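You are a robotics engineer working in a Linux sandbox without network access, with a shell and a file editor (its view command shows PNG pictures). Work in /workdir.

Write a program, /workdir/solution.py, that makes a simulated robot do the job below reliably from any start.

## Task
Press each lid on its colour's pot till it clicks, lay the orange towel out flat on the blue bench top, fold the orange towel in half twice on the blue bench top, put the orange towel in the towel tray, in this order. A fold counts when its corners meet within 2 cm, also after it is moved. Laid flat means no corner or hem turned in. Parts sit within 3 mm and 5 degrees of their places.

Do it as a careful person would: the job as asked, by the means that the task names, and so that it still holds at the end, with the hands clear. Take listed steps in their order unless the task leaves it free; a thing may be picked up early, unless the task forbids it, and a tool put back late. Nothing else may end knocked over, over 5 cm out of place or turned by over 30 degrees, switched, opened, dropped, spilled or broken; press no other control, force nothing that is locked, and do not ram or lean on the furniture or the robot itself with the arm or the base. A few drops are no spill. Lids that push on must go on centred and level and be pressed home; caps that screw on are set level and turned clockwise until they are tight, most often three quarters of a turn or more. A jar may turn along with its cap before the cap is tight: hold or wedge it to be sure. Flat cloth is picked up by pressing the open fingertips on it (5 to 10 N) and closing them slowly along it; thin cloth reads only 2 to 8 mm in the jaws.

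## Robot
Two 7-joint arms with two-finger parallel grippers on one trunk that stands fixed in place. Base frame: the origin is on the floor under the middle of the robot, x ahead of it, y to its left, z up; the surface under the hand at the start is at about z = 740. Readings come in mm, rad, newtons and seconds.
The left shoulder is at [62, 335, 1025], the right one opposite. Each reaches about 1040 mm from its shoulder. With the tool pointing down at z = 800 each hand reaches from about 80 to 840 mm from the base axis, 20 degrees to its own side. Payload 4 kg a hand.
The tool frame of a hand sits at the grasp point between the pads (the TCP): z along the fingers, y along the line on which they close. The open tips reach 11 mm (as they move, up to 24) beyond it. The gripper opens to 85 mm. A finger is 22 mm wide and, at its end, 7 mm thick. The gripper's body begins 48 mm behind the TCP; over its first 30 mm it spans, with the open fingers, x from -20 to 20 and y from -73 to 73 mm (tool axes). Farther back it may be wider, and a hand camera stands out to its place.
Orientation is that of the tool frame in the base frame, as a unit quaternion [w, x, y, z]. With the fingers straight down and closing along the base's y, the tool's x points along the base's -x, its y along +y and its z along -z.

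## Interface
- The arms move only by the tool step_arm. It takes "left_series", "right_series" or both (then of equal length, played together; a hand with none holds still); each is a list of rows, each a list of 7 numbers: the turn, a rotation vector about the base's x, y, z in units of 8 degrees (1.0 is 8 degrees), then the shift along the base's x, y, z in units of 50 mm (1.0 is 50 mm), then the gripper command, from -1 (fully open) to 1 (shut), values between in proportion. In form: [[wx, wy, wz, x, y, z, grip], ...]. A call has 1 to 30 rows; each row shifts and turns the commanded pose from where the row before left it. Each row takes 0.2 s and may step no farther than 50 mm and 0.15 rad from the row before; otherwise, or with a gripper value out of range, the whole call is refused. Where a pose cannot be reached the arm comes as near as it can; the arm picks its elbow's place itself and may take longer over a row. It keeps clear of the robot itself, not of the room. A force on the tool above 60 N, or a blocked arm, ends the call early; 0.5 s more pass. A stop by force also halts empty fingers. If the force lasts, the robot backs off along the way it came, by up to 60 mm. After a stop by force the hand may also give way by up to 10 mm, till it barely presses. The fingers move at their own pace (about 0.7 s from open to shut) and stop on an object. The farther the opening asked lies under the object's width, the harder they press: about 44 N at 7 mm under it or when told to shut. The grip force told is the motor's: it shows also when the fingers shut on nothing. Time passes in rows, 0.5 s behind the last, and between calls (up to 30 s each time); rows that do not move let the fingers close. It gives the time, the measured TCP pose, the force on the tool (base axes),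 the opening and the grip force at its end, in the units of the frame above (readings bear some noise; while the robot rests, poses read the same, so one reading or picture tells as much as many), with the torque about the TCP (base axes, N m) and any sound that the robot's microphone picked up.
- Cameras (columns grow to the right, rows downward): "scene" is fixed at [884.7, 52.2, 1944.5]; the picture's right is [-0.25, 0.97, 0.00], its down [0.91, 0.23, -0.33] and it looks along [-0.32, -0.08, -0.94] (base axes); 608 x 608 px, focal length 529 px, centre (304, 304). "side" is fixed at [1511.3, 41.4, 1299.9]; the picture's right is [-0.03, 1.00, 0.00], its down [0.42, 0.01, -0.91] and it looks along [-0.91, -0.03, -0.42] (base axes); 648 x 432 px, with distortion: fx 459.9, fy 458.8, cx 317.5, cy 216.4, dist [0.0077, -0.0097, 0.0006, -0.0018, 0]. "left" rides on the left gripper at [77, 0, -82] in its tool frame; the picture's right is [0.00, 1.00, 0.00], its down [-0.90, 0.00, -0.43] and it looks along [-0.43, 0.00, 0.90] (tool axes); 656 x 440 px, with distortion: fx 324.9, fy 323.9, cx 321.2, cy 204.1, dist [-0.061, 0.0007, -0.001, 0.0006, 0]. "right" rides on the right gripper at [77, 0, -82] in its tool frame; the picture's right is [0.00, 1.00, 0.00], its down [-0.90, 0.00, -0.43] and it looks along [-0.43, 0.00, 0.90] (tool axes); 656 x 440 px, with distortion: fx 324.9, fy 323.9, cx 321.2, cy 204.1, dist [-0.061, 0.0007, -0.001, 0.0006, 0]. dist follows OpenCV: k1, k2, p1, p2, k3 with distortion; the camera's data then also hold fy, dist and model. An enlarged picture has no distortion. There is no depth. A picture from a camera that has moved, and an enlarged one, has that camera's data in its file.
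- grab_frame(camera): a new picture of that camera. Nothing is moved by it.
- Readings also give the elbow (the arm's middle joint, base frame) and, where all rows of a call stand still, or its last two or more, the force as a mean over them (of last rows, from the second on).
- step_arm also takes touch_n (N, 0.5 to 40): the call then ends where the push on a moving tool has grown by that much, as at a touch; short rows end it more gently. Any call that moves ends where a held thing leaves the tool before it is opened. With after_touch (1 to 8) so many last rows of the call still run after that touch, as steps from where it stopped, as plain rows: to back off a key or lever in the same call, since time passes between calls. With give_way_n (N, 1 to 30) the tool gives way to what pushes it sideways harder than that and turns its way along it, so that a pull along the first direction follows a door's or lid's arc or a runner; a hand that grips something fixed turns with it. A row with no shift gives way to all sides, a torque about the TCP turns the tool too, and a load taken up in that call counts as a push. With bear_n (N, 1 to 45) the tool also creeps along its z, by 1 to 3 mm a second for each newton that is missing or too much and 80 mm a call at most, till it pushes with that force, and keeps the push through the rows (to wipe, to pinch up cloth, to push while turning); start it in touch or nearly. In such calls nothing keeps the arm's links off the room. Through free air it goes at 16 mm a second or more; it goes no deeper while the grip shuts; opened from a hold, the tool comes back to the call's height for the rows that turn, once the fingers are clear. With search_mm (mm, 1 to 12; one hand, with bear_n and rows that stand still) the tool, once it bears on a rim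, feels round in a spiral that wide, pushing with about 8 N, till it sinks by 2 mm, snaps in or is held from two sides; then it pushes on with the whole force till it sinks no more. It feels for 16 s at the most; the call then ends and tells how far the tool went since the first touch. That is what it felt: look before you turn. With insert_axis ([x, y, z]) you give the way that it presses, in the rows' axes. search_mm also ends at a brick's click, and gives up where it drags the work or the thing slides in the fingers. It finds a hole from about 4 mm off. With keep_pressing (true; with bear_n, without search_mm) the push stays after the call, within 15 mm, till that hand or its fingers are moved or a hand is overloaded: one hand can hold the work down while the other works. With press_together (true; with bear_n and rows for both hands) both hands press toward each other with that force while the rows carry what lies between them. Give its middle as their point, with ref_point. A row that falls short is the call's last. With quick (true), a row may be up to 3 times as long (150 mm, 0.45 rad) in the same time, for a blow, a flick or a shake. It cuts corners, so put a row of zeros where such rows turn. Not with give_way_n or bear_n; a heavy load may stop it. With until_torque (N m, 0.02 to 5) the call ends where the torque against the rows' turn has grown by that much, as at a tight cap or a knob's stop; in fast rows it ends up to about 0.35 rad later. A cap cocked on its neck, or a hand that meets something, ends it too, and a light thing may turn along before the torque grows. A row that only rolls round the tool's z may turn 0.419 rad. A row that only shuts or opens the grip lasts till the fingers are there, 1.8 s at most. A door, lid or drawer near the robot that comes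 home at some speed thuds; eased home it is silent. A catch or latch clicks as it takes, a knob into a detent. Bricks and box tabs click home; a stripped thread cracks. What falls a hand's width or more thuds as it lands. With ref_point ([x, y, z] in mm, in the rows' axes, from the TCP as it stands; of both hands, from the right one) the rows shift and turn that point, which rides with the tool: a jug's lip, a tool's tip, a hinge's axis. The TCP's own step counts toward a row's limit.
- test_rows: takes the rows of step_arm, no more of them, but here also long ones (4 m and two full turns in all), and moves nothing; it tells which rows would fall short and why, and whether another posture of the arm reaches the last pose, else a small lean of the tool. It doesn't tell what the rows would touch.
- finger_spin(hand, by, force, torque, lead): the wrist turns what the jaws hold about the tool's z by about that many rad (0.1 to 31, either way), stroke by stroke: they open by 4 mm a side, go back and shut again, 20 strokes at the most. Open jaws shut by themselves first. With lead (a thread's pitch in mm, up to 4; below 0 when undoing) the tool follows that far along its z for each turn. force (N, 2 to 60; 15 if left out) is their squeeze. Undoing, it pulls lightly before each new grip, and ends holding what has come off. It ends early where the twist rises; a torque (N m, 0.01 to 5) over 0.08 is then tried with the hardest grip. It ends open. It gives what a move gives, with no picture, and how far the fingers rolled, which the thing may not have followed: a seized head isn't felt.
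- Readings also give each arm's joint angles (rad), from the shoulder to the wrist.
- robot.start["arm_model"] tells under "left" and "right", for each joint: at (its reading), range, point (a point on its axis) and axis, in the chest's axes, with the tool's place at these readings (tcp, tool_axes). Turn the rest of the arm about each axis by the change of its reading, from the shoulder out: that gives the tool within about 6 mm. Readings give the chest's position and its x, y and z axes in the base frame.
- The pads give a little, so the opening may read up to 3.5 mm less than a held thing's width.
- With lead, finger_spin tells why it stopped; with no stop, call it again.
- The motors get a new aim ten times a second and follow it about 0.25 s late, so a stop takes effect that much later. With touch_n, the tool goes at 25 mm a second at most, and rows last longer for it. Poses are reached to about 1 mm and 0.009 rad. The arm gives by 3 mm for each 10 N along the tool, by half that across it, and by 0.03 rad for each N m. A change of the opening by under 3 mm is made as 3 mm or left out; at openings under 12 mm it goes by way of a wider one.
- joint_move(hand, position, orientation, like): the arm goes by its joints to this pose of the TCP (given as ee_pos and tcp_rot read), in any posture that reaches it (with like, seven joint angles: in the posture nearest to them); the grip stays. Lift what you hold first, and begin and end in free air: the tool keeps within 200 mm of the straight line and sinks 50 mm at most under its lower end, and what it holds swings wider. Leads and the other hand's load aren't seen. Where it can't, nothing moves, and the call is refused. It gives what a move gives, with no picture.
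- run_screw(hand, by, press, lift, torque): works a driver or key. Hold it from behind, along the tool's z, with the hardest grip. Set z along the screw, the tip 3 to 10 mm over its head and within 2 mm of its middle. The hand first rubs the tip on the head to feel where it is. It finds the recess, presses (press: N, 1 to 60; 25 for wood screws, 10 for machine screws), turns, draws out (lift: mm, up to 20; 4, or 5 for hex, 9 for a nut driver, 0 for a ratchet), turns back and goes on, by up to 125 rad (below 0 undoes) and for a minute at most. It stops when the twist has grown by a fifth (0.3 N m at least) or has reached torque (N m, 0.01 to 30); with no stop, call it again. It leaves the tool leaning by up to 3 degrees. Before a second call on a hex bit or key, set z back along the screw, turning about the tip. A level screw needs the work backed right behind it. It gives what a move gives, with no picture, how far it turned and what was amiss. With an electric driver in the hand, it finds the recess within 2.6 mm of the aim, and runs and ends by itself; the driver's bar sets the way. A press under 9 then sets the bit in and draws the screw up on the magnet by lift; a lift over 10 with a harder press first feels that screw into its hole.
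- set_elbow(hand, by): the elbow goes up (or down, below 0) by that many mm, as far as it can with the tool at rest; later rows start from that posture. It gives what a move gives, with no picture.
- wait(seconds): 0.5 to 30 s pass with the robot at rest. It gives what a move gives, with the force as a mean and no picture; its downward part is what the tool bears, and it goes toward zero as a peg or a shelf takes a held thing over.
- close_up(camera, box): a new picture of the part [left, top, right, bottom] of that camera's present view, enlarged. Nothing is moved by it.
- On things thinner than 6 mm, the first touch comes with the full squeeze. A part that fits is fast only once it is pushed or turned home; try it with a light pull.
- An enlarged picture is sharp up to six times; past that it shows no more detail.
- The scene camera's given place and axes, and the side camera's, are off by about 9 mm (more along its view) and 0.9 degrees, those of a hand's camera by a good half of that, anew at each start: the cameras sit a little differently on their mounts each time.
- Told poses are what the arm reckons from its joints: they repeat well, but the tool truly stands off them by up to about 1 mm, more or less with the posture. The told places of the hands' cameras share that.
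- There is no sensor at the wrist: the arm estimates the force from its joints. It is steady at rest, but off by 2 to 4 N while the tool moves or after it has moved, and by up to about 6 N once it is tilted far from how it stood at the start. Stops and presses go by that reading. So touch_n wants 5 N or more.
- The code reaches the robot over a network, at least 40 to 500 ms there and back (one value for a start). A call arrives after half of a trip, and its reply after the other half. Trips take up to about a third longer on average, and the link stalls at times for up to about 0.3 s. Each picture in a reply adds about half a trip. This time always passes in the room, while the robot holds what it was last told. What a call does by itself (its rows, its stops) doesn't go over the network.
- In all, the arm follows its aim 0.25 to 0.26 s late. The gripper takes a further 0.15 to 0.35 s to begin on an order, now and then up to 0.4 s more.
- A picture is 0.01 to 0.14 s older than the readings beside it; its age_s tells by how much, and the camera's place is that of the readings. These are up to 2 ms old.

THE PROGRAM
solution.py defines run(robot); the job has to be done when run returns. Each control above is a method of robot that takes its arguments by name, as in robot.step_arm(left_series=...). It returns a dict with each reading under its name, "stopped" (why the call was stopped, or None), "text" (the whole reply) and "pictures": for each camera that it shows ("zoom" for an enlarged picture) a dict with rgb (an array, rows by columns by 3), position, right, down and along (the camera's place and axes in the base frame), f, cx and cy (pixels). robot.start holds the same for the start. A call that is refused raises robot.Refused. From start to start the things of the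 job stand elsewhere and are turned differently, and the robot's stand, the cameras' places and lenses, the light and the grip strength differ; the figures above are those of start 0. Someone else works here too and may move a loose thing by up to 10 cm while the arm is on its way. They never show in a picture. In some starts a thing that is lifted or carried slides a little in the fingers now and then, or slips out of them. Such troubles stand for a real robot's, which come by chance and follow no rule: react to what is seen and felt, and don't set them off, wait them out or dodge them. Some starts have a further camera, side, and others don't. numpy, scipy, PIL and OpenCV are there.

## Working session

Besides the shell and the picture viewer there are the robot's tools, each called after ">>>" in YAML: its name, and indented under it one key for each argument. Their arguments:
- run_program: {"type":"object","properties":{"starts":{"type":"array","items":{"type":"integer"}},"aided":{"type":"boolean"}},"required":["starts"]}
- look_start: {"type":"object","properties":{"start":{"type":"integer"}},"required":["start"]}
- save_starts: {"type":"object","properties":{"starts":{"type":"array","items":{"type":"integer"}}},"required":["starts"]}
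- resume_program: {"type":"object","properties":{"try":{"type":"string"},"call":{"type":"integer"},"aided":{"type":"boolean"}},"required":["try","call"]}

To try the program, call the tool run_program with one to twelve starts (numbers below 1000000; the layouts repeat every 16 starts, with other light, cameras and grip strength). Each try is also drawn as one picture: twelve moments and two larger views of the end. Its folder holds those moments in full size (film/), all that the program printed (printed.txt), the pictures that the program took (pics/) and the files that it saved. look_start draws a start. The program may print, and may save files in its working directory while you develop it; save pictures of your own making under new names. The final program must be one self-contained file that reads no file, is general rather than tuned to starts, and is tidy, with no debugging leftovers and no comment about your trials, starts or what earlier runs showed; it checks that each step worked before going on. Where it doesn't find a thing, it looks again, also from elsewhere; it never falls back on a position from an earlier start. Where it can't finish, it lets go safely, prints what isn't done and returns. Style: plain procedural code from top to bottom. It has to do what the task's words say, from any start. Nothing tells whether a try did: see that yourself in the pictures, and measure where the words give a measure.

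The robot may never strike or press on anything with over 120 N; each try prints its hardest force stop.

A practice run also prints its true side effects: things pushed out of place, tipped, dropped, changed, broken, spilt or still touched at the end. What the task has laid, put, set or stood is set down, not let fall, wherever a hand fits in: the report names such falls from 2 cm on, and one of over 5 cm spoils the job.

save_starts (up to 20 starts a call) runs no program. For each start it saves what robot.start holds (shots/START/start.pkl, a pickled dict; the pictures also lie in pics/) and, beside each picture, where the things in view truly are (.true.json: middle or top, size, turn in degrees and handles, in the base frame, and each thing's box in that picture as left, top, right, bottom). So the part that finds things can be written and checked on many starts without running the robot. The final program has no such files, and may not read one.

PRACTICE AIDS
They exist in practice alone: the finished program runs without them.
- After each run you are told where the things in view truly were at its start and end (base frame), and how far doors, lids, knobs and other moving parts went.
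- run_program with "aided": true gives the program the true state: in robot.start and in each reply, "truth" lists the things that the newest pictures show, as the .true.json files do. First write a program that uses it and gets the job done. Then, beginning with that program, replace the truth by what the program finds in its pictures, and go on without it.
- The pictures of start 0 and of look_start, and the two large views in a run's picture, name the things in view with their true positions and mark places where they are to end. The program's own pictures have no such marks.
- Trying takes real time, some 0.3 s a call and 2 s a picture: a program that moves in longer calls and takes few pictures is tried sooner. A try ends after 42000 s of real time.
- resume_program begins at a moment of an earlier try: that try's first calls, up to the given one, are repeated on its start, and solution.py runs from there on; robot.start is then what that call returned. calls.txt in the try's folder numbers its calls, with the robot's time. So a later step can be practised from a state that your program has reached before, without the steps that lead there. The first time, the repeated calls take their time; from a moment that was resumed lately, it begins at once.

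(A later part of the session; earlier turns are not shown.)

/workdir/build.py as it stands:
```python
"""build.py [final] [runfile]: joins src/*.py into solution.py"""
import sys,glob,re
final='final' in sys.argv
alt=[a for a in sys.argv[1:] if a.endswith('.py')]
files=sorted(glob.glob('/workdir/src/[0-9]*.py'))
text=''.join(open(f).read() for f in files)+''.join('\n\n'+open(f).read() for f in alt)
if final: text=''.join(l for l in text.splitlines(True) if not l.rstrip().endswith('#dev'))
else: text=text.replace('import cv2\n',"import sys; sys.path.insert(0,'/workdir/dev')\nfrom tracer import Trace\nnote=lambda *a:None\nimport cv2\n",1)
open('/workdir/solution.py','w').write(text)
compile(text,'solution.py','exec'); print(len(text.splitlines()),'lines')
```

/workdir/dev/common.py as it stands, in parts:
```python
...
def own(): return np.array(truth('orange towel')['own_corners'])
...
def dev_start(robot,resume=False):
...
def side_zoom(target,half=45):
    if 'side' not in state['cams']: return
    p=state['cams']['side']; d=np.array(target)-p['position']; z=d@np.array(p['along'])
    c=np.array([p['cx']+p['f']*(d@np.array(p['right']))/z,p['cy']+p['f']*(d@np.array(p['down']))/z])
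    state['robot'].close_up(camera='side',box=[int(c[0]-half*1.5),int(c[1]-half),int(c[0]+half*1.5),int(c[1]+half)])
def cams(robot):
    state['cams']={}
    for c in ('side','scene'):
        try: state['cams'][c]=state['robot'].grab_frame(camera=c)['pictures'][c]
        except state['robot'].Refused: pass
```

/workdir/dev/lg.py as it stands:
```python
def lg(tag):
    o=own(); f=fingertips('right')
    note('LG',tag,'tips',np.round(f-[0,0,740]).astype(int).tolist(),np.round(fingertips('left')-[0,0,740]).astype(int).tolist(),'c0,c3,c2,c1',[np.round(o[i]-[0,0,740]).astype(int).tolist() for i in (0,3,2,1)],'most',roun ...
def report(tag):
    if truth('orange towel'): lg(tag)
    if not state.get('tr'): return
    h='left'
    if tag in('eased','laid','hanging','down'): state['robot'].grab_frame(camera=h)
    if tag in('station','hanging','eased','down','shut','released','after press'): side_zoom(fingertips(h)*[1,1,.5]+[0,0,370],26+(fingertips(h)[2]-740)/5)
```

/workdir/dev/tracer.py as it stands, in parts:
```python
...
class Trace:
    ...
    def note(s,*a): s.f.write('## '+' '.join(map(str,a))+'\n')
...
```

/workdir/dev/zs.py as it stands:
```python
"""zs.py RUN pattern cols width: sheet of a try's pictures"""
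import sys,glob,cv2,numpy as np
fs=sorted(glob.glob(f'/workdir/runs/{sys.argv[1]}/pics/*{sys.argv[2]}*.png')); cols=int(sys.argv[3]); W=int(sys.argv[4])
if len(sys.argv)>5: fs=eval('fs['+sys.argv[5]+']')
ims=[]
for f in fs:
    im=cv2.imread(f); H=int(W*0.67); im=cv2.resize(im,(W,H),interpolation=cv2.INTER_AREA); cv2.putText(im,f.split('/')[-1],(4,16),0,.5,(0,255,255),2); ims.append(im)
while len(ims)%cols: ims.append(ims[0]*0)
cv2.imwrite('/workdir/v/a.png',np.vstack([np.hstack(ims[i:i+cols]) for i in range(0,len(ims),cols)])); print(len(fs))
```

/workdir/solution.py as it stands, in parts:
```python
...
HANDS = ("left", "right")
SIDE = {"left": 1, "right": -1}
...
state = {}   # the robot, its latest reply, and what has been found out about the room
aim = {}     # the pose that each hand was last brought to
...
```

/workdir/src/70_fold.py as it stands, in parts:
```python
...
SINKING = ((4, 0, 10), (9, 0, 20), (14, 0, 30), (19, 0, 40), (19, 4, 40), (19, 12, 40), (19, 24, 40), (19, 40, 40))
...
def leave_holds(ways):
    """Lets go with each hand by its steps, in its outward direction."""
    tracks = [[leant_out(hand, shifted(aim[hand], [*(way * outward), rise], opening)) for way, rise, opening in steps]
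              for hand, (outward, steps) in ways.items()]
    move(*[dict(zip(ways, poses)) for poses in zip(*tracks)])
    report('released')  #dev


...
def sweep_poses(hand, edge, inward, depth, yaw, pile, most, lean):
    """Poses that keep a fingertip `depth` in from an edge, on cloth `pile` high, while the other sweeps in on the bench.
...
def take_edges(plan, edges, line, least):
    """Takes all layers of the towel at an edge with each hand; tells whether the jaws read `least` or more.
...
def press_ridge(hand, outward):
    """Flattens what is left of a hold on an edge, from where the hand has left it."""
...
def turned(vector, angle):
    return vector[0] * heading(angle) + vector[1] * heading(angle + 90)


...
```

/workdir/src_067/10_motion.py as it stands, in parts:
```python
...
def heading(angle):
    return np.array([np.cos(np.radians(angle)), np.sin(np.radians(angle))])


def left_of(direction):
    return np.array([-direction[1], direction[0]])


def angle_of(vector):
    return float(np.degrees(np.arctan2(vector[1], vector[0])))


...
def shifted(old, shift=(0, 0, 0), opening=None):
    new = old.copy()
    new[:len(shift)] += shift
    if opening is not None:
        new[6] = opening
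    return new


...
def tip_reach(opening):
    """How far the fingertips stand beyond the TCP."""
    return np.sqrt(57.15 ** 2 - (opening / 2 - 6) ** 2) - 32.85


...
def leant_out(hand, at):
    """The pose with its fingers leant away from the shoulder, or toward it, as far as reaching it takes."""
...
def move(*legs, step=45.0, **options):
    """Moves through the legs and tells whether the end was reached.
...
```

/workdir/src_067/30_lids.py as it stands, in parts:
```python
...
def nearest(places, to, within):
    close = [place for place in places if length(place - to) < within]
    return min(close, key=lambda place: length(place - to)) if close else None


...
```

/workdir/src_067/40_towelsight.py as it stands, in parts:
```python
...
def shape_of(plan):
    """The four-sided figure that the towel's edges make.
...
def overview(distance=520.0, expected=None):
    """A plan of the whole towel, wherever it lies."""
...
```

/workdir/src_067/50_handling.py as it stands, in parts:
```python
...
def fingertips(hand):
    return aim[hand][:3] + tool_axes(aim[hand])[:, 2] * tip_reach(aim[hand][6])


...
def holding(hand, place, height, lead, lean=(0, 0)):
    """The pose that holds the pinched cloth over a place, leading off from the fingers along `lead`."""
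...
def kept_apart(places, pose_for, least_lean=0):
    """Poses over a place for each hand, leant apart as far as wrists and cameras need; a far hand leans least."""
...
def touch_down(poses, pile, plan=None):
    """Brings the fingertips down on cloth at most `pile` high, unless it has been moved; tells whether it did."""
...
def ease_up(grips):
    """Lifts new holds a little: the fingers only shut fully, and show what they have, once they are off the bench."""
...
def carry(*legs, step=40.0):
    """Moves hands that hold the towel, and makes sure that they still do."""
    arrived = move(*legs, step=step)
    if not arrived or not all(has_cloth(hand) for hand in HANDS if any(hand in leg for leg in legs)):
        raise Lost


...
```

View /workdir/v/a.png

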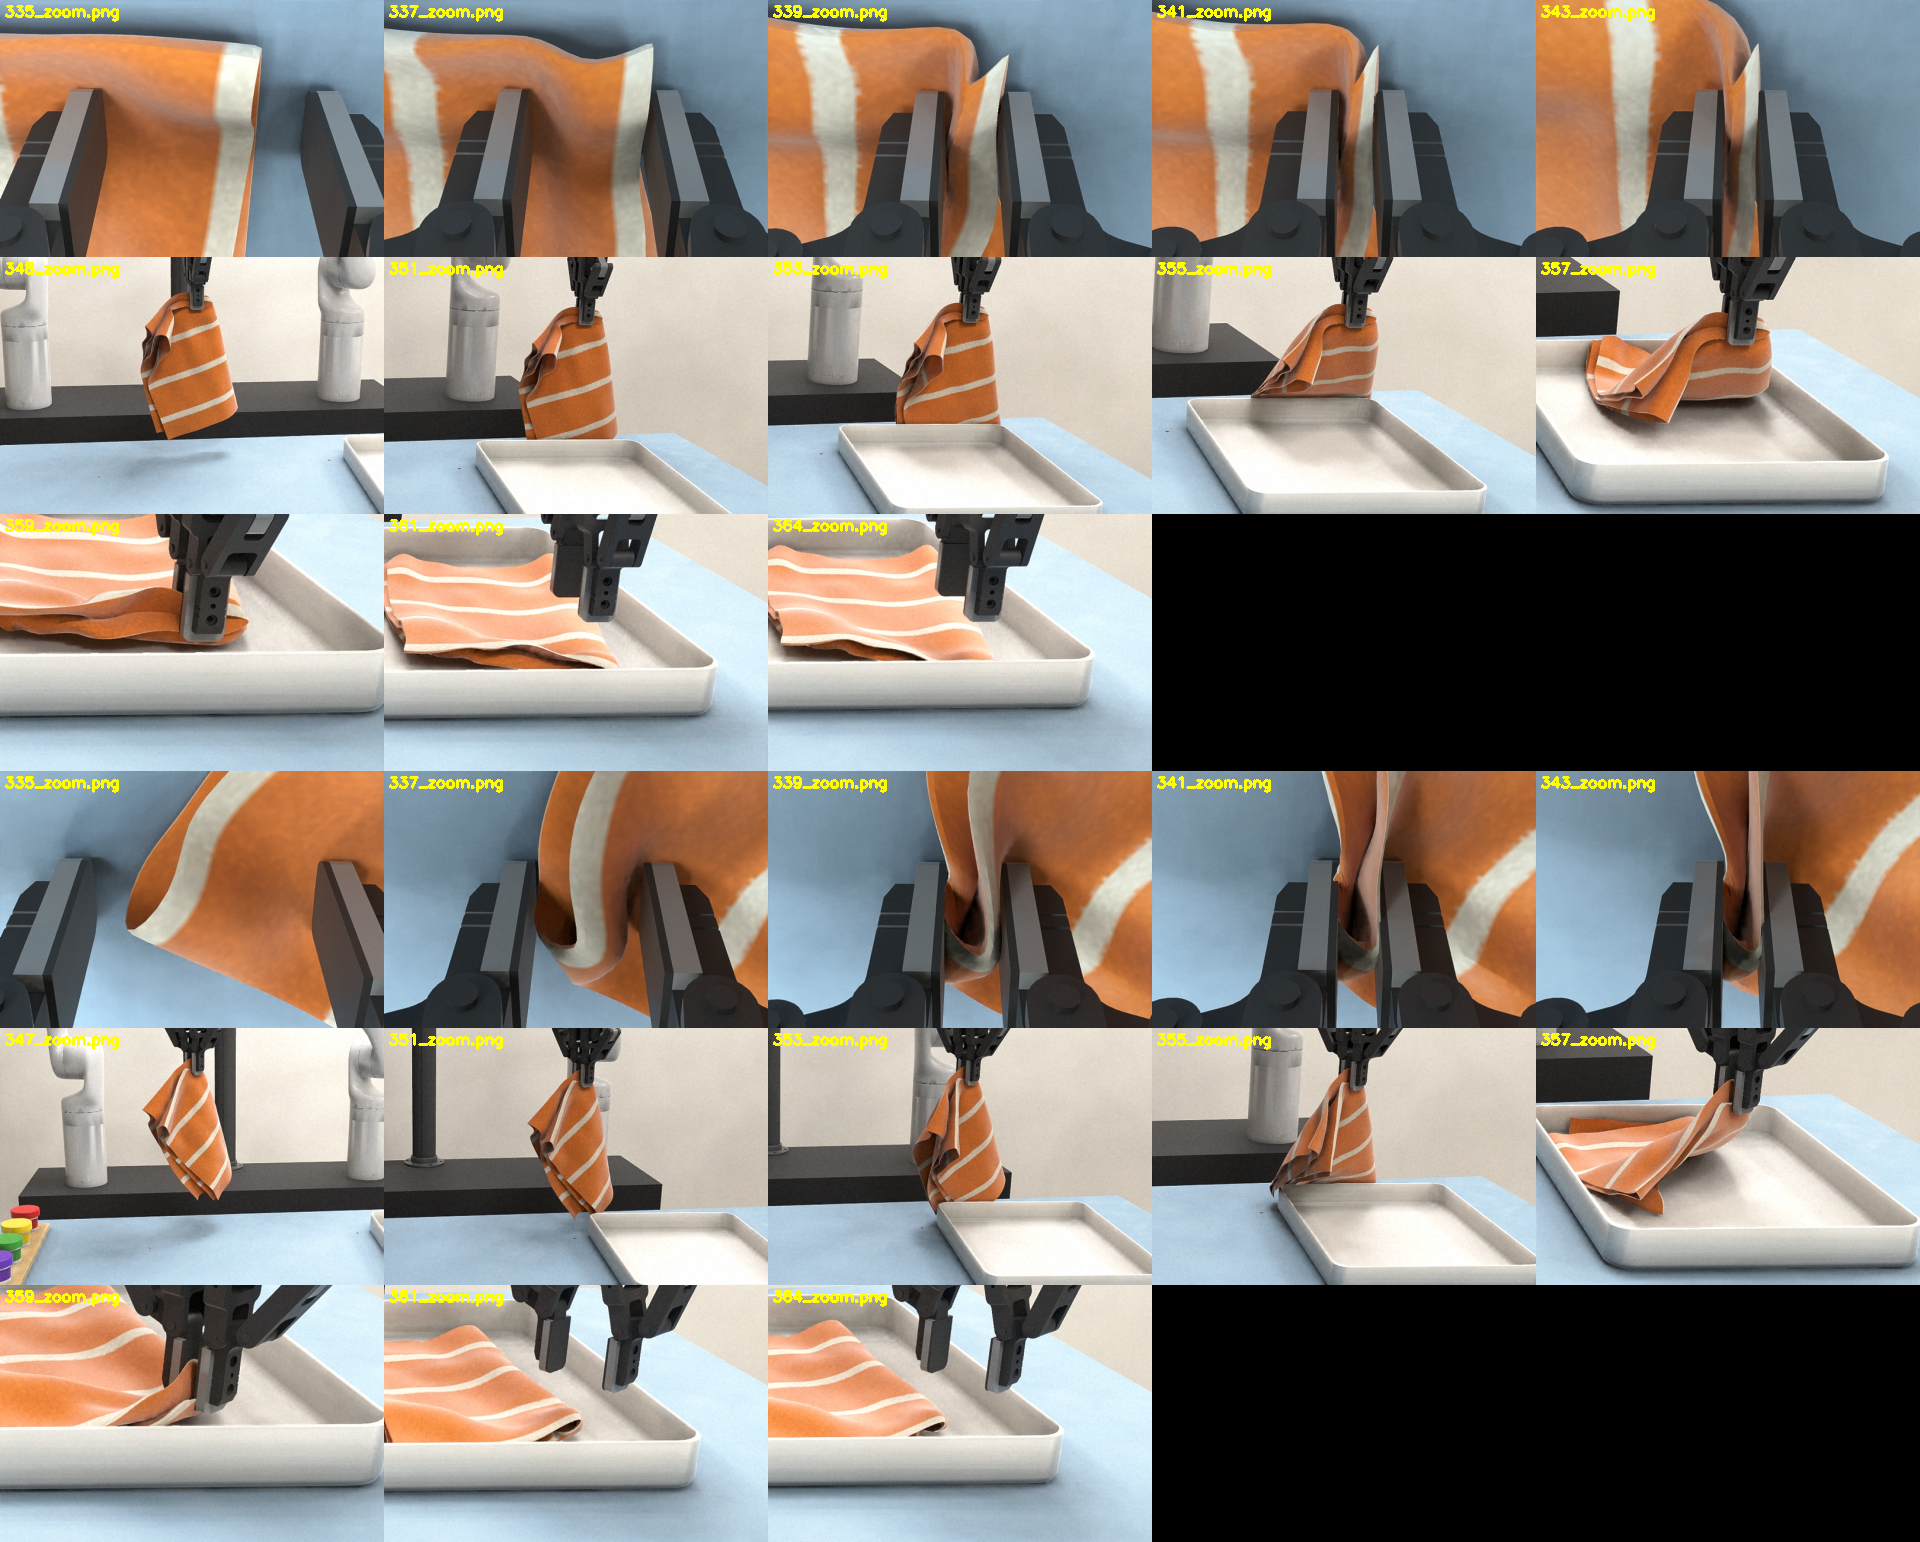

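```bash
cd /workdir && cat > dev/exp34.py <<'EOF'
import os
def lz(h='left',half=75):
    c=(321,204+324*np.tan(np.arctan2(77,82+tip_reach(aim[h][6])-6)-np.radians(25.5)))
    state['robot'].close_up(camera=h,box=[int(c[0]-half*1.5),int(c[1]-half),int(c[0]+half*1.5),int(c[1]+half)])
def grip(edge,inward,depth,yaw,pile=4,most=6):
    track=sweep_poses('left',edge,inward,depth,yaw,pile,most,np.zeros(2))
    touch_down({'left':track[0]},20); lg('down')
    dz=aim['left'][2]-track[0][2]; n=len(track)
    move({'rows':2},*[{'left':shifted(p,[0,0,dz])} for p in track[1:]],bear_n=8); lg('closing')
    ease_up({'left':(edge,None,inward)}); lg('eased'); lz()
def sz(tag):
    lg(tag); o=own().mean(0); f=fingertips('left'); side_zoom((o+f)/2,50)
def two(holds,corner,angle,way,height,drop=0):
    places={h:corner+turned(p+[0,way],angle) for h,p in holds.items()}
    hs={'right':height,'left':height-drop}
    return kept_apart(places,lambda h,lean: holding(h,places[h],hs[h],-SIDE[h]*heading(angle),lean))
def run(robot):
    n=int(os.path.basename(os.getcwd()).split('_')[0])
    dev_start(robot,True); state['near']=321.; state['middle']=-86.5; cams(robot); state['tr']=0
    plan=overview(400,np.array([461.,-61])); shape=shape_of(plan); along=shape['along']; across=left_of(along); angle=angle_of(along)
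    A,B,D=(nearest(shape['corners'],shape['centre']+a*along+b*across,200) for a,b in((-100,-70),(100,-70),(100,70)))
    note('A',A,'B',B)
    centre,ta,_=state['tray']; tang=angle_of(ta)
    if n==76:
        edges={'right':(A+20*along,across,38,angle+180,4,6),'left':(B+24*across,-along,31,angle+270,4,6)}
        take_edges(None,edges,along,{'right':1,'left':1}); lg('taken'); lz('right'); lz('left')
        holds={h:turned(fingertips(h)[:2]-A,-angle) for h in HANDS}
        carry({h: leant_out(h, shifted(aim[h], [0, 0, 20])) for h in HANDS}, step=10); sz('up'); lz('right')
        carry(two(holds,A,angle,30,90),two(holds,A,angle,80,150),two(holds,A,angle,100,185),step=22); sz('hanging'); lz('right',130)
        goal=centre+turned((-104,-85),tang)
        carry(two(holds,goal,tang,110,185),step=30); sz('over')
        for st in ((120,130),(80,100),(30,55),(0,13)):
            carry(two(holds,goal,tang,*st),step=15); sz('station')
        leave_holds({'left':(ta,SINKING),'right':(heading(tang-90),SINKING)}); sz('left')
        press_ridge('right',heading(tang-90))
    else:
        grip((B+D)/2,-along,31,angle+90)
        P=lambda a,b: centre+turned((a,b),tang)
        start=fingertips('left')[:2]
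        def go(p,h,dirn): carry({'left':holding('left',p,h,-heading(dirn))},step=14); sz('drag')
        carry({"left": leant_out("left", shifted(aim["left"], [0, 0, 10]))}, step=10)
        go(start+[5,40],35,45); go((start+P(-110,-130))/2+[0,20],45,85); go(P(-110,-150),58,95); go(P(-100,-60),62,75); go(P(-50,20),60,45); go(P(20,40),50,15); go(P(85,20),13,0)
        leave_holds({"left": (ta, SINKING)}); press_ridge("left", ta)
    shape_of(overview(400,state['tray'][0]))
EOF
python3 build.py dev/common.py dev/lg.py dev/exp34.py
```

```text
1733 lines
```

>>> resume_program:
  try: "072_start105"
  call: 282
  aided: true

```text
start 105: the program ran to its end; ended at 550 s after 44 calls; force stops 0; side effects: none; picture: runs/076_start105/film.png
truly, at the start (base frame, mm): red pot lid middle [569.0, -550.0, 746.0], turned 15.0 degrees; yellow pot lid middle [754.0, -382.0, 746.0], turned 174.0 degrees; green pot lid middle [707.0, -514.0, 746.0], turned -136.0 degrees; purple pot lid middle [472.0, -515.0, 746.0], turned 153.0 degrees; orange towel middle [623.0, -16.0, 758.0], its own corners [[634.0, -37.0, 741.0], [691.0, -107.0, 758.0], [699.0, -28.0, 741.0], [551.0, 97.0, 741.0]], 29% lying open; blue bench top top [680.0, -100.0, 740.0], turned -90.0 degrees; tray top [592.0, 329.0, 744.0], turned -95.0 degrees
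truly, at the end (base frame, mm): red pot lid middle [406.0, -400.0, 783.0], turned 26.0 degrees; yellow pot lid middle [482.0, -400.0, 783.0], turned 169.0 degrees; green pot lid middle [558.0, -400.0, 783.0], turned -128.0 degrees; purple pot lid middle [634.0, -400.0, 783.0], turned 171.0 degrees; orange towel middle [599.0, 327.0, 755.0], its own corners [[490.0, 266.0, 747.0], [487.0, 266.0, 745.0], [632.0, 336.0, 745.0], [485.0, 271.0, 747.0]], 24% lying open; blue bench top top [680.0, -100.0, 740.0], turned -90.0 degrees; tray top [592.0, 329.0, 744.0], turned -95.0 degrees; towel tray middle [592.0, 329.0, 757.0], turned -95.0 degrees
```

>>> resume_program:
  try: "072_start105"
  call: 282
  aided: true

```text
start 105: the program ran to its end; ended at 523 s after 32 calls; force stops 0; side effects: none; picture: runs/077_start105/film.png
truly, at the start (base frame, mm): red pot lid middle [569.0, -550.0, 746.0], turned 15.0 degrees; yellow pot lid middle [754.0, -382.0, 746.0], turned 174.0 degrees; green pot lid middle [707.0, -514.0, 746.0], turned -136.0 degrees; purple pot lid middle [472.0, -515.0, 746.0], turned 153.0 degrees; orange towel middle [623.0, -16.0, 758.0], its own corners [[634.0, -37.0, 741.0], [691.0, -107.0, 758.0], [699.0, -28.0, 741.0], [551.0, 97.0, 741.0]], 29% lying open; blue bench top top [680.0, -100.0, 740.0], turned -90.0 degrees; tray top [592.0, 329.0, 744.0], turned -95.0 degrees
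truly, at the end (base frame, mm): red pot lid middle [406.0, -400.0, 783.0], turned 26.0 degrees; yellow pot lid middle [482.0, -400.0, 783.0], turned 169.0 degrees; green pot lid middle [558.0, -400.0, 783.0], turned -128.0 degrees; purple pot lid middle [634.0, -400.0, 783.0], turned 171.0 degrees; orange towel middle [600.0, 334.0, 749.0], its own corners [[511.0, 259.0, 748.0], [511.0, 249.0, 747.0], [480.0, 266.0, 745.0], [511.0, 260.0, 751.0]], 27% lying open; blue bench top top [680.0, -100.0, 740.0], turned -90.0 degrees; tray top [598.0, 329.0, 744.0], turned -95.0 degrees; towel tray middle [598.0, 329.0, 757.0], turned -95.0 degrees
```

```bash
cd /workdir && cat > dev/two.sh <<'EOF'
#!/bin/bash
# two.sh RUN...: logs and a sheet of the zooms of these runs
cd /workdir; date; rm -f v/p_*.png
for r in "$@"; do d=$(basename runs/${r}_start*); echo $d; grep "## " runs/$d/trace.txt | cut -c1-215; tail -3 runs/$d/printed.txt; python3 dev/zs.py $d zoom 5 384 && cp v/a.png v/p_$r.png; done
python3 -c "
import cv2,glob,numpy as np
cv2.imwrite('/workdir/v/a.png',np.vstack([cv2.imread(f) for f in sorted(glob.glob('/workdir/v/p_*.png'))]))"
EOF
chmod +x dev/two.sh; dev/two.sh 076 077
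```

```text
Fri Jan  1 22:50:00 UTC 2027
076_start105
## LG overview tips [392, -554, 249] [461, 13, 284] c0,c3,c2,c1 [[382, -146, 4], [379, -145, 5], [372, -145, 1], [381, -153, 1]] most 12 top 22.0 [(85.3, 0.1), (85.3, 0.0)] leans [ 0. -0.] [  0. -23.]
## shape [461. -60.] 12 [206.1 143.1] [14.4  4.1] [0.5 1.4 7.2 0.7] 1.4
## A [ 376.96562841 -152.84929464] B [ 570.89365393 -108.53278718]
## LG down tips [395, -137, 4] [559, -87, 3] c0,c3,c2,c1 [[382, -146, 4], [379, -145, 5], [372, -144, 1], [381, -152, 1]] most 12 top 22.0 [(47.2, 0.0), (54.4, 0.5)] leans [9. 6.] [-4. -1.]
## LG shut tips [391, -111, 4] [538, -91, 4] c0,c3,c2,c1 [[378, -119, 8], [375, -120, 9], [371, -124, 1], [377, -119, 2]] most 11 top 40.0 [(7.6, 14.2), (10.8, 28.1)] leans [9. 8.] [-6. -1.]
## slack [('left', 6.5, 10.7)]
## pinched right [ 388. -111.] w 10.8 g 28.0 lean 12 twist -180
## pinched left [536. -92.] w 5.8 g 32.0 lean 6 twist -90
## LG eased tips [389, -111, 13] [534, -91, 11] c0,c3,c2,c1 [[376, -119, 16], [374, -119, 17], [370, -135, 1], [374, -120, 10]] most 23 top 47.0 [(5.8, 32.0), (10.8, 28.0)] leans [9. 8.] [-6. -1.]
## LG taken tips [389, -111, 13] [534, -91, 11] c0,c3,c2,c1 [[376, -119, 16], [374, -119, 17], [370, -135, 1], [374, -120, 10]] most 23 top 47.0 [(5.8, 32.0), (10.8, 28.0)] leans [9. 8.] [-6. -1.]
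## LG up tips [389, -111, 33] [535, -91, 31] c0,c3,c2,c1 [[376, -119, 37], [373, -119, 38], [369, -137, 1], [374, -120, 31]] most 41 top 67.0 [(5.8, 32.5), (10.8, 27.9)] leans [9. 8.] [-6. -1.]
## LG hanging tips [369, -13, 188] [513, 7, 185] c0,c3,c2,c1 [[355, -20, 190], [353, -20, 191], [496, -40, 6], [354, -21, 184]] most 235 top 219.0 [(5.8, 31.4), (10.8, 28.0)] leans [18.  3.] [-0.  0.]
## LG over tips [515, 398, 190] [659, 375, 185] c0,c3,c2,c1 [[500, 394, 190], [498, 394, 192], [631, 337, 5], [498, 395, 185]] most 236 top 219.0 [(5.0, 31.5), (10.4, 27.4)] leans [17. 27.] [-0. -0.]
## LG station tips [515, 409, 135] [659, 386, 130] c0,c3,c2,c1 [[500, 404, 136], [498, 404, 137], [631, 337, 5], [498, 406, 130]] most 199 top 165.0 [(5.0, 32.2), (10.4, 27.2)] leans [17. 27.] [-0.  0.]
## LG station tips [511, 371, 104] [657, 346, 99] c0,c3,c2,c1 [[497, 367, 105], [495, 367, 107], [631, 337, 5], [495, 368, 99]] most 173 top 134.0 [(5.0, 31.8), (10.4, 28.1)] leans [15. 20.] [ 0. -0.]
## LG station tips [509, 320, 60] [652, 295, 55] c0,c3,c2,c1 [[493, 316, 62], [491, 317, 63], [631, 337, 5], [492, 315, 54]] most 153 top 90.0 [(5.0, 31.7), (10.4, 27.6)] leans [17.  8.] [-0. -0.]
## LG station tips [505, 290, 16] [650, 267, 14] c0,c3,c2,c1 [[489, 287, 18], [487, 287, 20], [632, 336, 5], [488, 285, 11]] most 154 top 50.0 [(5.0, 31.7), (10.4, 27.9)] leans [17.  2.] [-0.  0.]
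## LG released tips [503, 270, 57] [669, 265, 55] c0,c3,c2,c1 [[490, 272, 8], [486, 276, 10], [632, 336, 5], [487, 272, 5]] most 158 top 41.0 [(40.3, 0.2), (40.3, 0.0)] leans [17.  2.] [-0.  0.]
## LG left tips [503, 270, 57] [669, 265, 55] c0,c3,c2,c1 [[490, 272, 8], [486, 276, 10], [632, 336, 5], [487, 272, 5]] most 158 top 41.0 [(40.3, 0.2), (40.3, 0.0)] leans [17.  2.] [-0.  0.]
## LG before press tips [503, 270, 57] [669, 265, 55] c0,c3,c2,c1 [[490, 272, 8], [486, 276, 10], [632, 336, 5], [487, 272, 5]] most 158 top 41.0 [(40.3, 0.2), (40.3, 0.0)] leans [17.  2.] [-0.  0.]
## LG pressed tips [502, 256, 13] [669, 265, 55] c0,c3,c2,c1 [[490, 265, 6], [488, 267, 7], [632, 336, 5], [487, 266, 5]] most 161 top 41.0 [(40.3, 0.2), (40.3, 0.0)] leans [17.  2.] [-0.  0.]
## LG after press tips [501, 257, 58] [669, 265, 55] c0,c3,c2,c1 [[490, 266, 7], [485, 271, 7], [632, 336, 5], [487, 266, 5]] most 161 top 41.0 [(40.3, 0.0), (40.3, 0.1)] leans [17.  3.] [-0.  0.]
## LG overview tips [392, -555, 249] [592, 403, 285] c0,c3,c2,c1 [[490, 266, 7], [485, 271, 7], [632, 336, 5], [487, 266, 5]] most 161 top 41.0 [(85.0, 0.0), (85.3, 0.0)] leans [0. 0.] [  0. -23.]
## shape [593. 323.] -11 [201.7 141.2] [9.9 7.7] [1.7 8.6 2.1 2. ] 2.0
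12
077_start105
## LG overview tips [392, -554, 249] [462, 13, 285] c0,c3,c2,c1 [[382, -146, 4], [379, -145, 5], [372, -145, 1], [381, -153, 1]] most 12 top 22.0 [(85.3, 0.1), (85.3, 0.0)] leans [ 0. -0.] [  0. -23.]
## shape [461. -60.] 12 [206.2 143.1] [14.7  4.1] [0.6 1.4 7.2 0.6] 1.4
## A [ 376.94125775 -152.87974496] B [ 570.79111909 -108.54358523]
## LG down tips [392, -554, 249] [553, -40, 2] c0,c3,c2,c1 [[382, -146, 4], [379, -145, 5], [372, -145, 1], [381, -153, 1]] most 12 top 22.0 [(47.2, 0.2), (85.3, 0.1)] leans [ 0. -0.] [-4. -1.]
## LG closing tips [392, -554, 249] [534, -46, 3] c0,c3,c2,c1 [[378, -145, 4], [375, -144, 5], [368, -144, 1], [377, -152, 1]] most 12 top 31.0 [(3.2, 31.6), (85.3, 0.0)] leans [ 0. -0.] [-6. -1.]
## pinched left [561. -39.] w 3.2 g 31.8 lean 6 twist 90
## LG eased tips [392, -554, 249] [531, -46, 11] c0,c3,c2,c1 [[375, -145, 4], [372, -144, 5], [365, -144, 1], [374, -152, 1]] most 12 top 39.0 [(3.2, 31.8), (85.3, 0.1)] leans [ 0. -0.] [-6. -1.]
## LG drag tips [392, -554, 249] [536, -6, 35] c0,c3,c2,c1 [[420, -146, 4], [416, -146, 5], [410, -148, 1], [421, -153, 1]] most 12 top 63.0 [(3.2, 31.7), (85.3, 0.1)] leans [ 0. -0.] [-0.  0.]
## LG drag tips [392, -554, 249] [501, 102, 45] c0,c3,c2,c1 [[516, -76, 4], [513, -78, 5], [511, -84, 1], [523, -80, 1]] most 13 top 76.0 [(3.2, 31.9), (85.3, 0.2)] leans [ 0. -0.] [ 0. -0.]
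## LG drag tips [392, -554, 249] [469, 190, 57] c0,c3,c2,c1 [[534, 29, 4], [532, 26, 5], [531, 20, 1], [541, 27, 1]] most 12 top 87.0 [(3.2, 31.6), (85.3, 0.0)] leans [ 0. -0.] [-0.  0.]
## LG drag tips [392, -554, 249] [487, 278, 62] c0,c3,c2,c1 [[514, 107, 4], [511, 105, 6], [510, 98, 1], [521, 104, 1]] most 13 top 93.0 [(3.2, 31.2), (85.3, 0.1)] leans [ 0. -0.] [-0. -0.]
## LG drag tips [392, -554, 249] [544, 354, 60] c0,c3,c2,c1 [[509, 194, 45], [507, 197, 49], [487, 181, 15], [516, 189, 44]] most 43 top 89.0 [(3.2, 31.7), (85.3, 0.0)] leans [ 0. -0.] [-0. -0.]
## LG drag tips [392, -554, 249] [615, 367, 50] c0,c3,c2,c1 [[496, 234, 9], [494, 235, 11], [464, 227, 5], [499, 225, 9]] most 35 top 78.0 [(3.2, 31.4), (85.3, 0.0)] leans [ 0. -0.] [1. 0.]
## LG drag tips [392, -554, 249] [679, 341, 14] c0,c3,c2,c1 [[505, 259, 9], [504, 260, 11], [473, 265, 5], [505, 249, 9]] most 36 top 42.0 [(3.2, 32.1), (85.3, 0.1)] leans [ 0. -0.] [-0.  0.]
## LG released tips [392, -554, 249] [698, 339, 55] c0,c3,c2,c1 [[505, 259, 8], [504, 260, 11], [473, 266, 5], [505, 249, 7]] most 36 top 33.0 [(40.3, 0.1), (85.3, 0.1)] leans [ 0. -0.] [-0. -0.]
## LG before press tips [392, -554, 249] [698, 339, 55] c0,c3,c2,c1 [[505, 259, 8], [504, 260, 11], [473, 266, 5], [505, 249, 7]] most 36 top 33.0 [(40.3, 0.1), (85.3, 0.1)] leans [ 0. -0.] [-0. -0.]
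## LG pressed tips [392, -554, 249] [712, 338, 10] c0,c3,c2,c1 [[511, 259, 8], [510, 260, 11], [479, 266, 5], [511, 249, 7]] most 36 top 26.0 [(40.3, 0.0), (85.3, 0.1)] leans [ 0. -0.] [-0. -0.]
## LG after press tips [392, -554, 249] [712, 338, 55] c0,c3,c2,c1 [[511, 259, 8], [511, 260, 11], [480, 266, 5], [511, 249, 7]] most 35 top 28.0 [(40.3, 0.0), (85.3, 0.1)] leans [ 0. -0.] [-0. -0.]
## LG overview tips [392, -554, 249] [592, 403, 285] c0,c3,c2,c1 [[511, 259, 8], [511, 260, 11], [480, 266, 5], [511, 249, 7]] most 35 top 28.0 [(85.3, 0.0), (85.3, 0.1)] leans [ 0. -0.] [ -0. -23.]
## shape [596. 331.] 5 [226.2 144.7] [20.1 15.4] [ 3.8  1.1 20.5  3.9] 2.0
8
```

View /workdir/v/a.png

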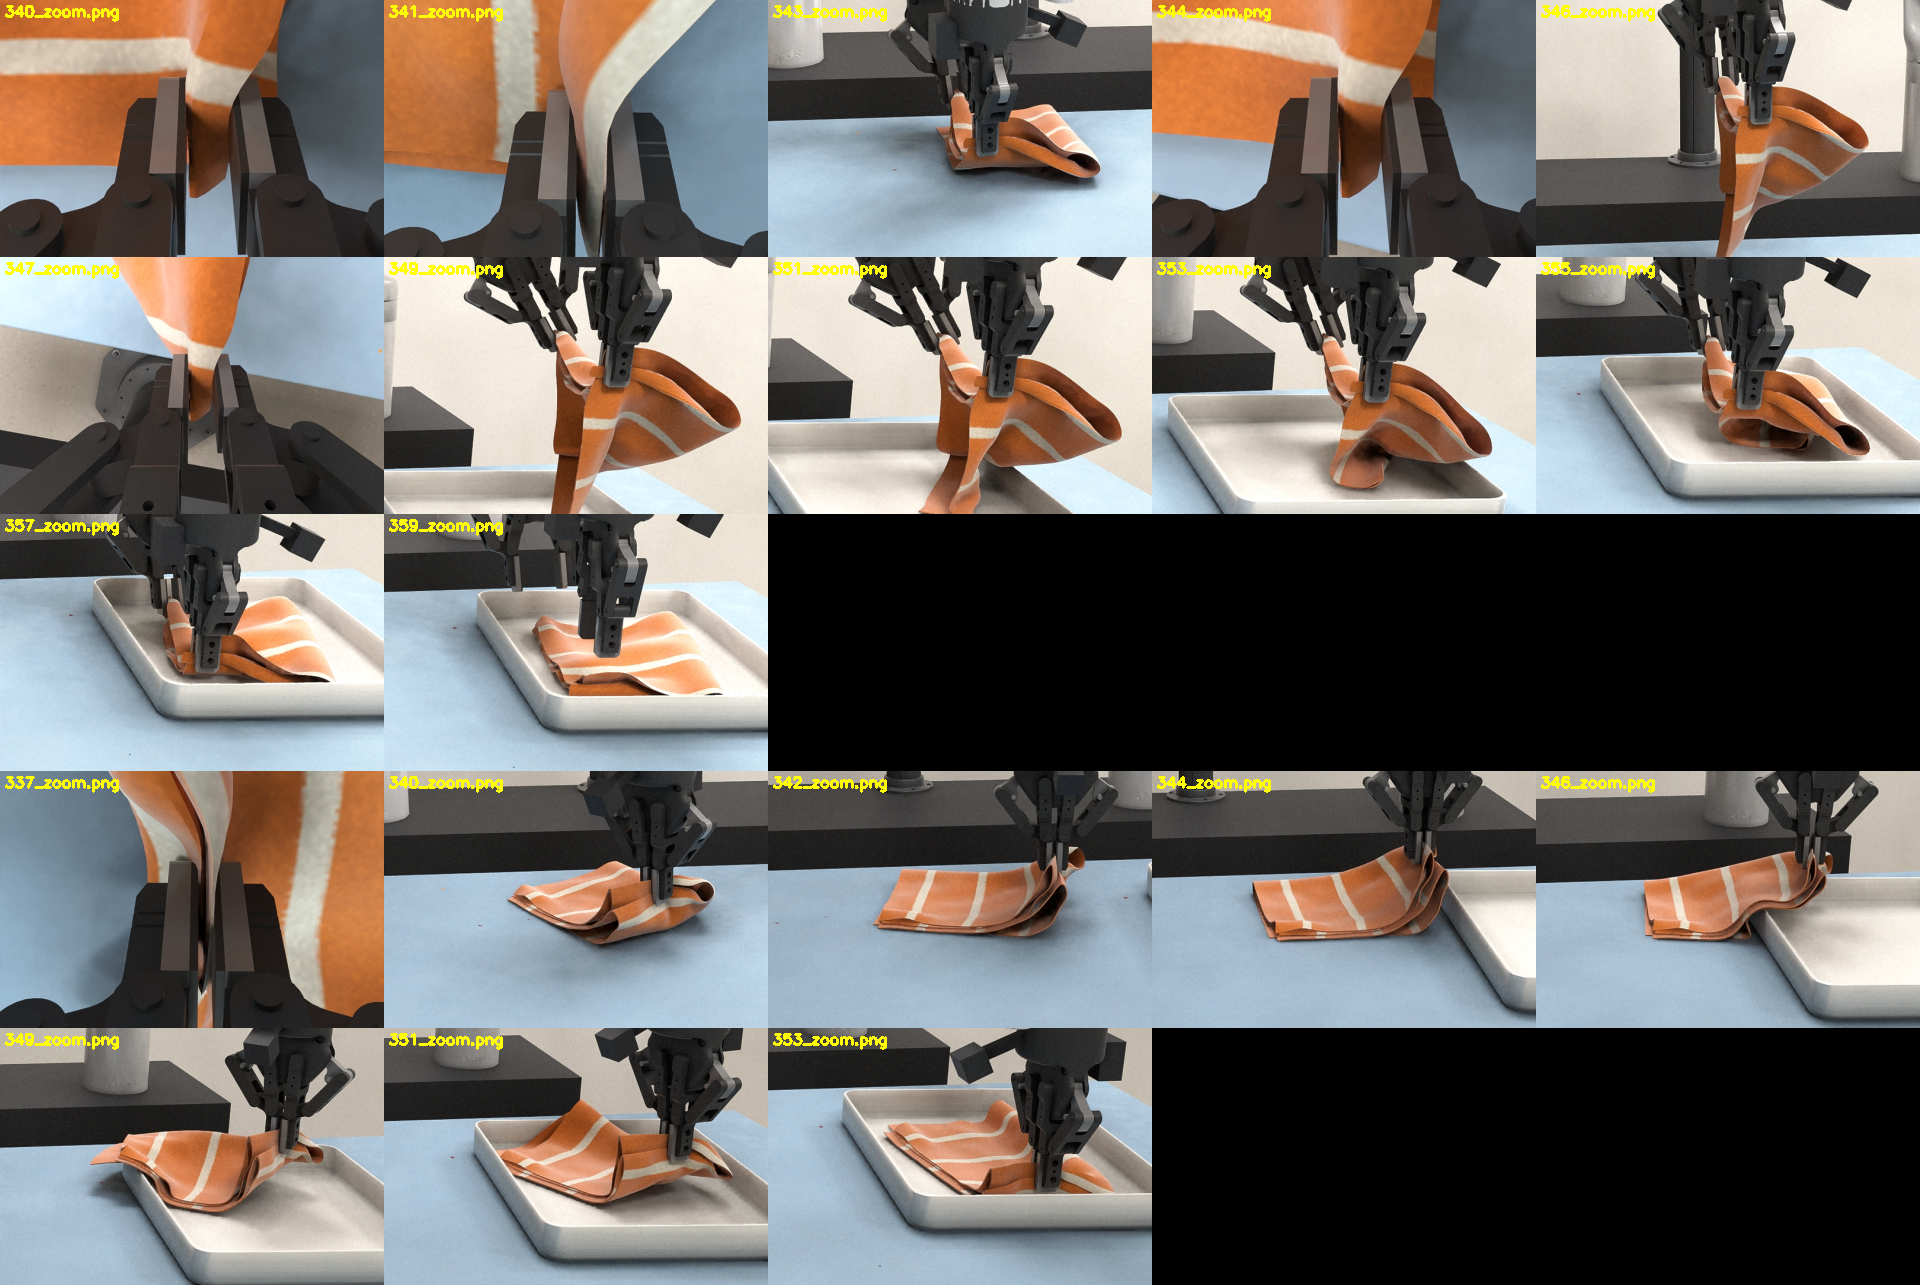

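```bash
cd /workdir && python3 - <<'EOF'
s=open('dev/exp34.py').read()
s=s[:s.index("    if n==76:")]+'''    depth,off,H=(31,26,58) if n==78 else (35,34,85)
    grip(D-off*across,-along,depth,angle+270)
    P=lambda a,b: centre+turned((a,b),tang)
    start=fingertips('left')[:2]
    def go(p,h,dirn): carry({'left':holding('left',p,h,-heading(dirn))},step=14); sz('drag')
    carry({"left": leant_out("left", shifted(aim["left"], [0, 0, 10]))}, step=10)
    go(start+[5,50],40,25); go(P(-65,-165),H,50); go(P(-60,-90),H+4,50); go(P(-35,-25),H+4,35); go(P(15,25),H,15); go(P(60,48),40,5); go(P(88,56),13,0)
    leave_holds({"left": (ta, SINKING)}); sz('left')
    shape_of(overview(400,state['tray'][0]))
'''
open('dev/exp35.py','w').write(s)
EOF
python3 build.py dev/common.py dev/lg.py dev/exp35.py
```

```text
1721 lines
```

>>> resume_program:
  try: "072_start105"
  call: 282
  aided: true

```text
start 105: the program ran to its end; ended at 526 s after 31 calls; force stops 0; side effects: none; picture: runs/078_start105/film.png
truly, at the start (base frame, mm): red pot lid middle [569.0, -550.0, 746.0], turned 15.0 degrees; yellow pot lid middle [754.0, -382.0, 746.0], turned 174.0 degrees; green pot lid middle [707.0, -514.0, 746.0], turned -136.0 degrees; purple pot lid middle [472.0, -515.0, 746.0], turned 153.0 degrees; orange towel middle [623.0, -16.0, 758.0], its own corners [[634.0, -37.0, 741.0], [691.0, -107.0, 758.0], [699.0, -28.0, 741.0], [551.0, 97.0, 741.0]], 29% lying open; blue bench top top [680.0, -100.0, 740.0], turned -90.0 degrees; tray top [592.0, 329.0, 744.0], turned -95.0 degrees
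truly, at the end (base frame, mm): red pot lid middle [406.0, -400.0, 783.0], turned 26.0 degrees; yellow pot lid middle [482.0, -400.0, 783.0], turned 169.0 degrees; green pot lid middle [558.0, -400.0, 783.0], turned -128.0 degrees; purple pot lid middle [634.0, -400.0, 783.0], turned 171.0 degrees; orange towel middle [610.0, 334.0, 749.0], its own corners [[511.0, 267.0, 748.0], [513.0, 254.0, 749.0], [505.0, 262.0, 745.0], [509.0, 269.0, 751.0]], 25% lying open; blue bench top top [680.0, -100.0, 740.0], turned -90.0 degrees; tray top [592.0, 329.0, 744.0], turned -95.0 degrees; towel tray middle [592.0, 329.0, 757.0], turned -95.0 degrees
```

>>> resume_program:
  try: "072_start105"
  call: 282
  aided: true

```text
start 105: the program ran to its end; ended at 526 s after 31 calls; force stops 0; side effects: none; picture: runs/079_start105/film.png
truly, at the start (base frame, mm): red pot lid middle [569.0, -550.0, 746.0], turned 15.0 degrees; yellow pot lid middle [754.0, -382.0, 746.0], turned 174.0 degrees; green pot lid middle [707.0, -514.0, 746.0], turned -136.0 degrees; purple pot lid middle [472.0, -515.0, 746.0], turned 153.0 degrees; orange towel middle [623.0, -16.0, 758.0], its own corners [[634.0, -37.0, 741.0], [691.0, -107.0, 758.0], [699.0, -28.0, 741.0], [551.0, 97.0, 741.0]], 29% lying open; blue bench top top [680.0, -100.0, 740.0], turned -90.0 degrees; tray top [592.0, 329.0, 744.0], turned -95.0 degrees
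truly, at the end (base frame, mm): red pot lid middle [406.0, -400.0, 783.0], turned 26.0 degrees; yellow pot lid middle [482.0, -400.0, 783.0], turned 169.0 degrees; green pot lid middle [558.0, -400.0, 783.0], turned -128.0 degrees; purple pot lid middle [634.0, -400.0, 783.0], turned 171.0 degrees; orange towel middle [612.0, 332.0, 750.0], its own corners [[523.0, 252.0, 749.0], [525.0, 242.0, 747.0], [511.0, 251.0, 745.0], [521.0, 254.0, 750.0]], 25% lying open; blue bench top top [680.0, -100.0, 740.0], turned -90.0 degrees; tray top [592.0, 329.0, 744.0], turned -95.0 degrees; towel tray middle [592.0, 329.0, 757.0], turned -95.0 degrees
```

```bash
cd /workdir && dev/two.sh 078 079 | sed 's/tips \[[^]]*\]//'
```

```text
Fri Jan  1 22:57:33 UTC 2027
078_start105
## LG overview  [462, 13, 284] c0,c3,c2,c1 [[382, -146, 4], [379, -145, 5], [372, -145, 1], [381, -153, 1]] most 12 top 22.0 [(85.3, 0.1), (85.3, 0.0)] leans [ 0. -0.] [  0. -23.]
## shape [461. -60.] 12 [206.1 143. ] [14.4  3.8] [0.5 1.4 7.  0.7] 1.5
## A [ 376.94446149 -152.5706916 ] B [ 570.93212656 -108.54892114]
## LG down  [551, 4, 2] c0,c3,c2,c1 [[382, -146, 4], [379, -145, 5], [372, -145, 1], [381, -153, 1]] most 12 top 20.0 [(47.2, 0.3), (85.3, 0.1)] leans [ 0. -0.] [-4. -1.]
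## LG closing  [528, -1, 3] c0,c3,c2,c1 [[383, -142, 4], [380, -141, 5], [373, -141, 1], [382, -149, 1]] most 12 top 31.0 [(9.4, 31.5), (85.3, 0.0)] leans [ 0. -0.] [-6. -1.]
## pinched left [557.   6.] w 8.3 g 28.3 lean 6 twist -90
## LG eased  [526, 0, 11] c0,c3,c2,c1 [[383, -140, 4], [379, -139, 5], [373, -140, 1], [382, -148, 1]] most 12 top 33.0 [(8.3, 28.3), (85.3, 0.0)] leans [ 0. -0.] [-6. -1.]
## LG drag  [532, 51, 41] c0,c3,c2,c1 [[418, -103, 4], [414, -102, 5], [408, -104, 1], [418, -110, 1]] most 12 top 62.0 [(7.9, 27.8), (85.3, 0.1)] leans [ 0. -0.] [0. 0.]
## LG drag  [512, 170, 58] c0,c3,c2,c1 [[465, -3, 4], [462, -4, 5], [457, -7, 1], [469, -10, 1]] most 12 top 79.0 [(7.9, 26.8), (85.3, 0.0)] leans [ 0. -0.] [0. 0.]
## LG drag  [525, 244, 62] c0,c3,c2,c1 [[473, 68, 4], [469, 68, 5], [464, 64, 1], [476, 61, 1]] most 12 top 82.0 [(6.8, 23.6), (85.3, 0.2)] leans [ 0. -0.] [ 0. -0.]
## LG drag  [555, 307, 62] c0,c3,c2,c1 [[485, 136, 3], [481, 136, 5], [477, 134, 1], [489, 131, 1]] most 12 top 83.0 [(6.8, 23.2), (85.3, 0.1)] leans [ 0. -0.] [-0.  0.]
## LG drag  [609, 353, 58] c0,c3,c2,c1 [[494, 219, 41], [490, 220, 42], [490, 221, 39], [501, 214, 45]] most 14 top 79.0 [(6.8, 23.2), (85.3, 0.0)] leans [ 0. -0.] [-0. -0.]
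## LG drag  [656, 371, 39] c0,c3,c2,c1 [[504, 244, 8], [501, 246, 11], [497, 240, 5], [507, 233, 9]] most 14 top 60.0 [(6.5, 22.6), (85.3, 0.0)] leans [ 0. -0.] [ 0. -0.]
## LG drag  [685, 376, 15] c0,c3,c2,c1 [[511, 267, 8], [509, 269, 11], [505, 262, 5], [513, 254, 9]] most 16 top 36.0 [(6.8, 23.5), (85.3, 0.0)] leans [ 0. -0.] [-0.  0.]
## LG released  [703, 376, 56] c0,c3,c2,c1 [[511, 267, 8], [509, 269, 11], [505, 262, 5], [513, 254, 9]] most 16 top 31.0 [(40.3, 0.1), (85.3, 0.0)] leans [ 0. -0.] [-0.  0.]
## LG left  [703, 376, 56] c0,c3,c2,c1 [[511, 267, 8], [509, 269, 11], [505, 262, 5], [513, 254, 9]] most 16 top 31.0 [(40.3, 0.1), (85.3, 0.0)] leans [ 0. -0.] [-0.  0.]
## LG overview  [592, 403, 283] c0,c3,c2,c1 [[511, 267, 8], [509, 269, 11], [505, 262, 5], [513, 254, 9]] most 16 top 31.0 [(85.3, 0.0), (85.3, 0.0)] leans [ 0. -0.] [ -0. -23.]
## shape [609. 333.] 3 [207.1 147.9] [8.  8.9] [ 3.7  0.9 10.3  4.2] 1.4
9
079_start105
## LG overview  [461, 13, 284] c0,c3,c2,c1 [[382, -146, 4], [379, -145, 5], [372, -145, 1], [381, -153, 1]] most 12 top 22.0 [(85.3, 0.1), (85.3, 0.0)] leans [ 0. -0.] [  0. -23.]
## shape [461. -60.] 12 [206.1 143.1] [14.4  4.1] [0.5 1.4 7.2 0.7] 1.4
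## A [ 376.96562841 -152.84929464] B [ 570.89365393 -108.53278718]
## LG down  [550, -4, 2] c0,c3,c2,c1 [[382, -146, 4], [379, -145, 5], [372, -145, 1], [381, -153, 1]] most 12 top 21.0 [(51.1, 0.1), (85.3, 0.0)] leans [ 0. -0.] [-4. -1.]
## LG closing  [528, -10, 3] c0,c3,c2,c1 [[384, -146, 4], [380, -145, 5], [375, -145, 1], [384, -153, 1]] most 12 top 25.0 [(7.9, 30.5), (85.3, 0.0)] leans [ 0. -0.] [-5. -1.]
## pinched left [559.  -2.] w 7.6 g 28.8 lean 6 twist -90
## LG eased  [524, -10, 11] c0,c3,c2,c1 [[382, -148, 4], [379, -147, 5], [373, -148, 1], [382, -155, 1]] most 11 top 34.0 [(7.6, 28.8), (85.3, 0.0)] leans [ 0. -0.] [-6. -1.]
## LG drag  [530, 41, 40] c0,c3,c2,c1 [[420, -114, 4], [416, -113, 5], [411, -115, 1], [422, -121, 1]] most 13 top 63.0 [(7.6, 28.8), (85.3, 0.2)] leans [ 0. -0.] [0. 0.]
## LG drag  [513, 169, 85] c0,c3,c2,c1 [[481, 13, 4], [477, 11, 5], [473, 8, 1], [485, 7, 1]] most 12 top 108.0 [(7.6, 28.4), (85.3, 0.0)] leans [ 0. -0.] [-0.  0.]
## LG drag  [524, 245, 89] c0,c3,c2,c1 [[494, 82, 4], [491, 81, 5], [487, 77, 1], [499, 76, 1]] most 12 top 111.0 [(7.2, 27.8), (85.3, 0.0)] leans [ 0. -0.] [ 0. -0.]
## LG drag  [555, 307, 89] c0,c3,c2,c1 [[495, 140, 3], [491, 138, 4], [488, 138, 1], [500, 136, 1]] most 12 top 111.0 [(7.2, 27.5), (85.3, 0.1)] leans [ 0. -0.] [0. 0.]
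## LG drag  [609, 353, 85] c0,c3,c2,c1 [[521, 218, 36], [518, 219, 36], [513, 219, 30], [529, 217, 37]] most 18 top 108.0 [(7.2, 27.9), (85.3, 0.0)] leans [ 0. -0.] [-0. -0.]
## LG drag  [656, 371, 40] c0,c3,c2,c1 [[517, 233, 9], [515, 234, 10], [507, 231, 5], [521, 223, 8]] most 16 top 62.0 [(7.2, 27.6), (85.3, 0.0)] leans [ 0. -0.] [ 1. -0.]
## LG drag  [685, 377, 14] c0,c3,c2,c1 [[521, 250, 9], [520, 251, 11], [511, 248, 5], [524, 240, 8]] most 16 top 35.0 [(7.2, 28.2), (85.3, 0.1)] leans [ 0. -0.] [-0.  0.]
## LG released  [703, 376, 55] c0,c3,c2,c1 [[523, 252, 9], [521, 254, 10], [511, 251, 5], [525, 242, 7]] most 17 top 38.0 [(39.6, 0.1), (85.3, 0.0)] leans [ 0. -0.] [-0.  0.]
## LG left  [703, 376, 55] c0,c3,c2,c1 [[523, 252, 9], [521, 254, 10], [511, 251, 5], [525, 242, 7]] most 17 top 38.0 [(39.6, 0.1), (85.3, 0.0)] leans [ 0. -0.] [-0.  0.]
## LG overview  [592, 402, 284] c0,c3,c2,c1 [[523, 252, 9], [521, 254, 10], [511, 251, 5], [525, 242, 7]] most 17 top 38.0 [(85.3, 0.2), (85.3, 0.0)] leans [ 0. -0.] [  0. -23.]
## shape [611. 332.] 10 [210.9 146.3] [16.6  7.5] [ 0.7  1.4 12.9  5.3] 1.5
9
```

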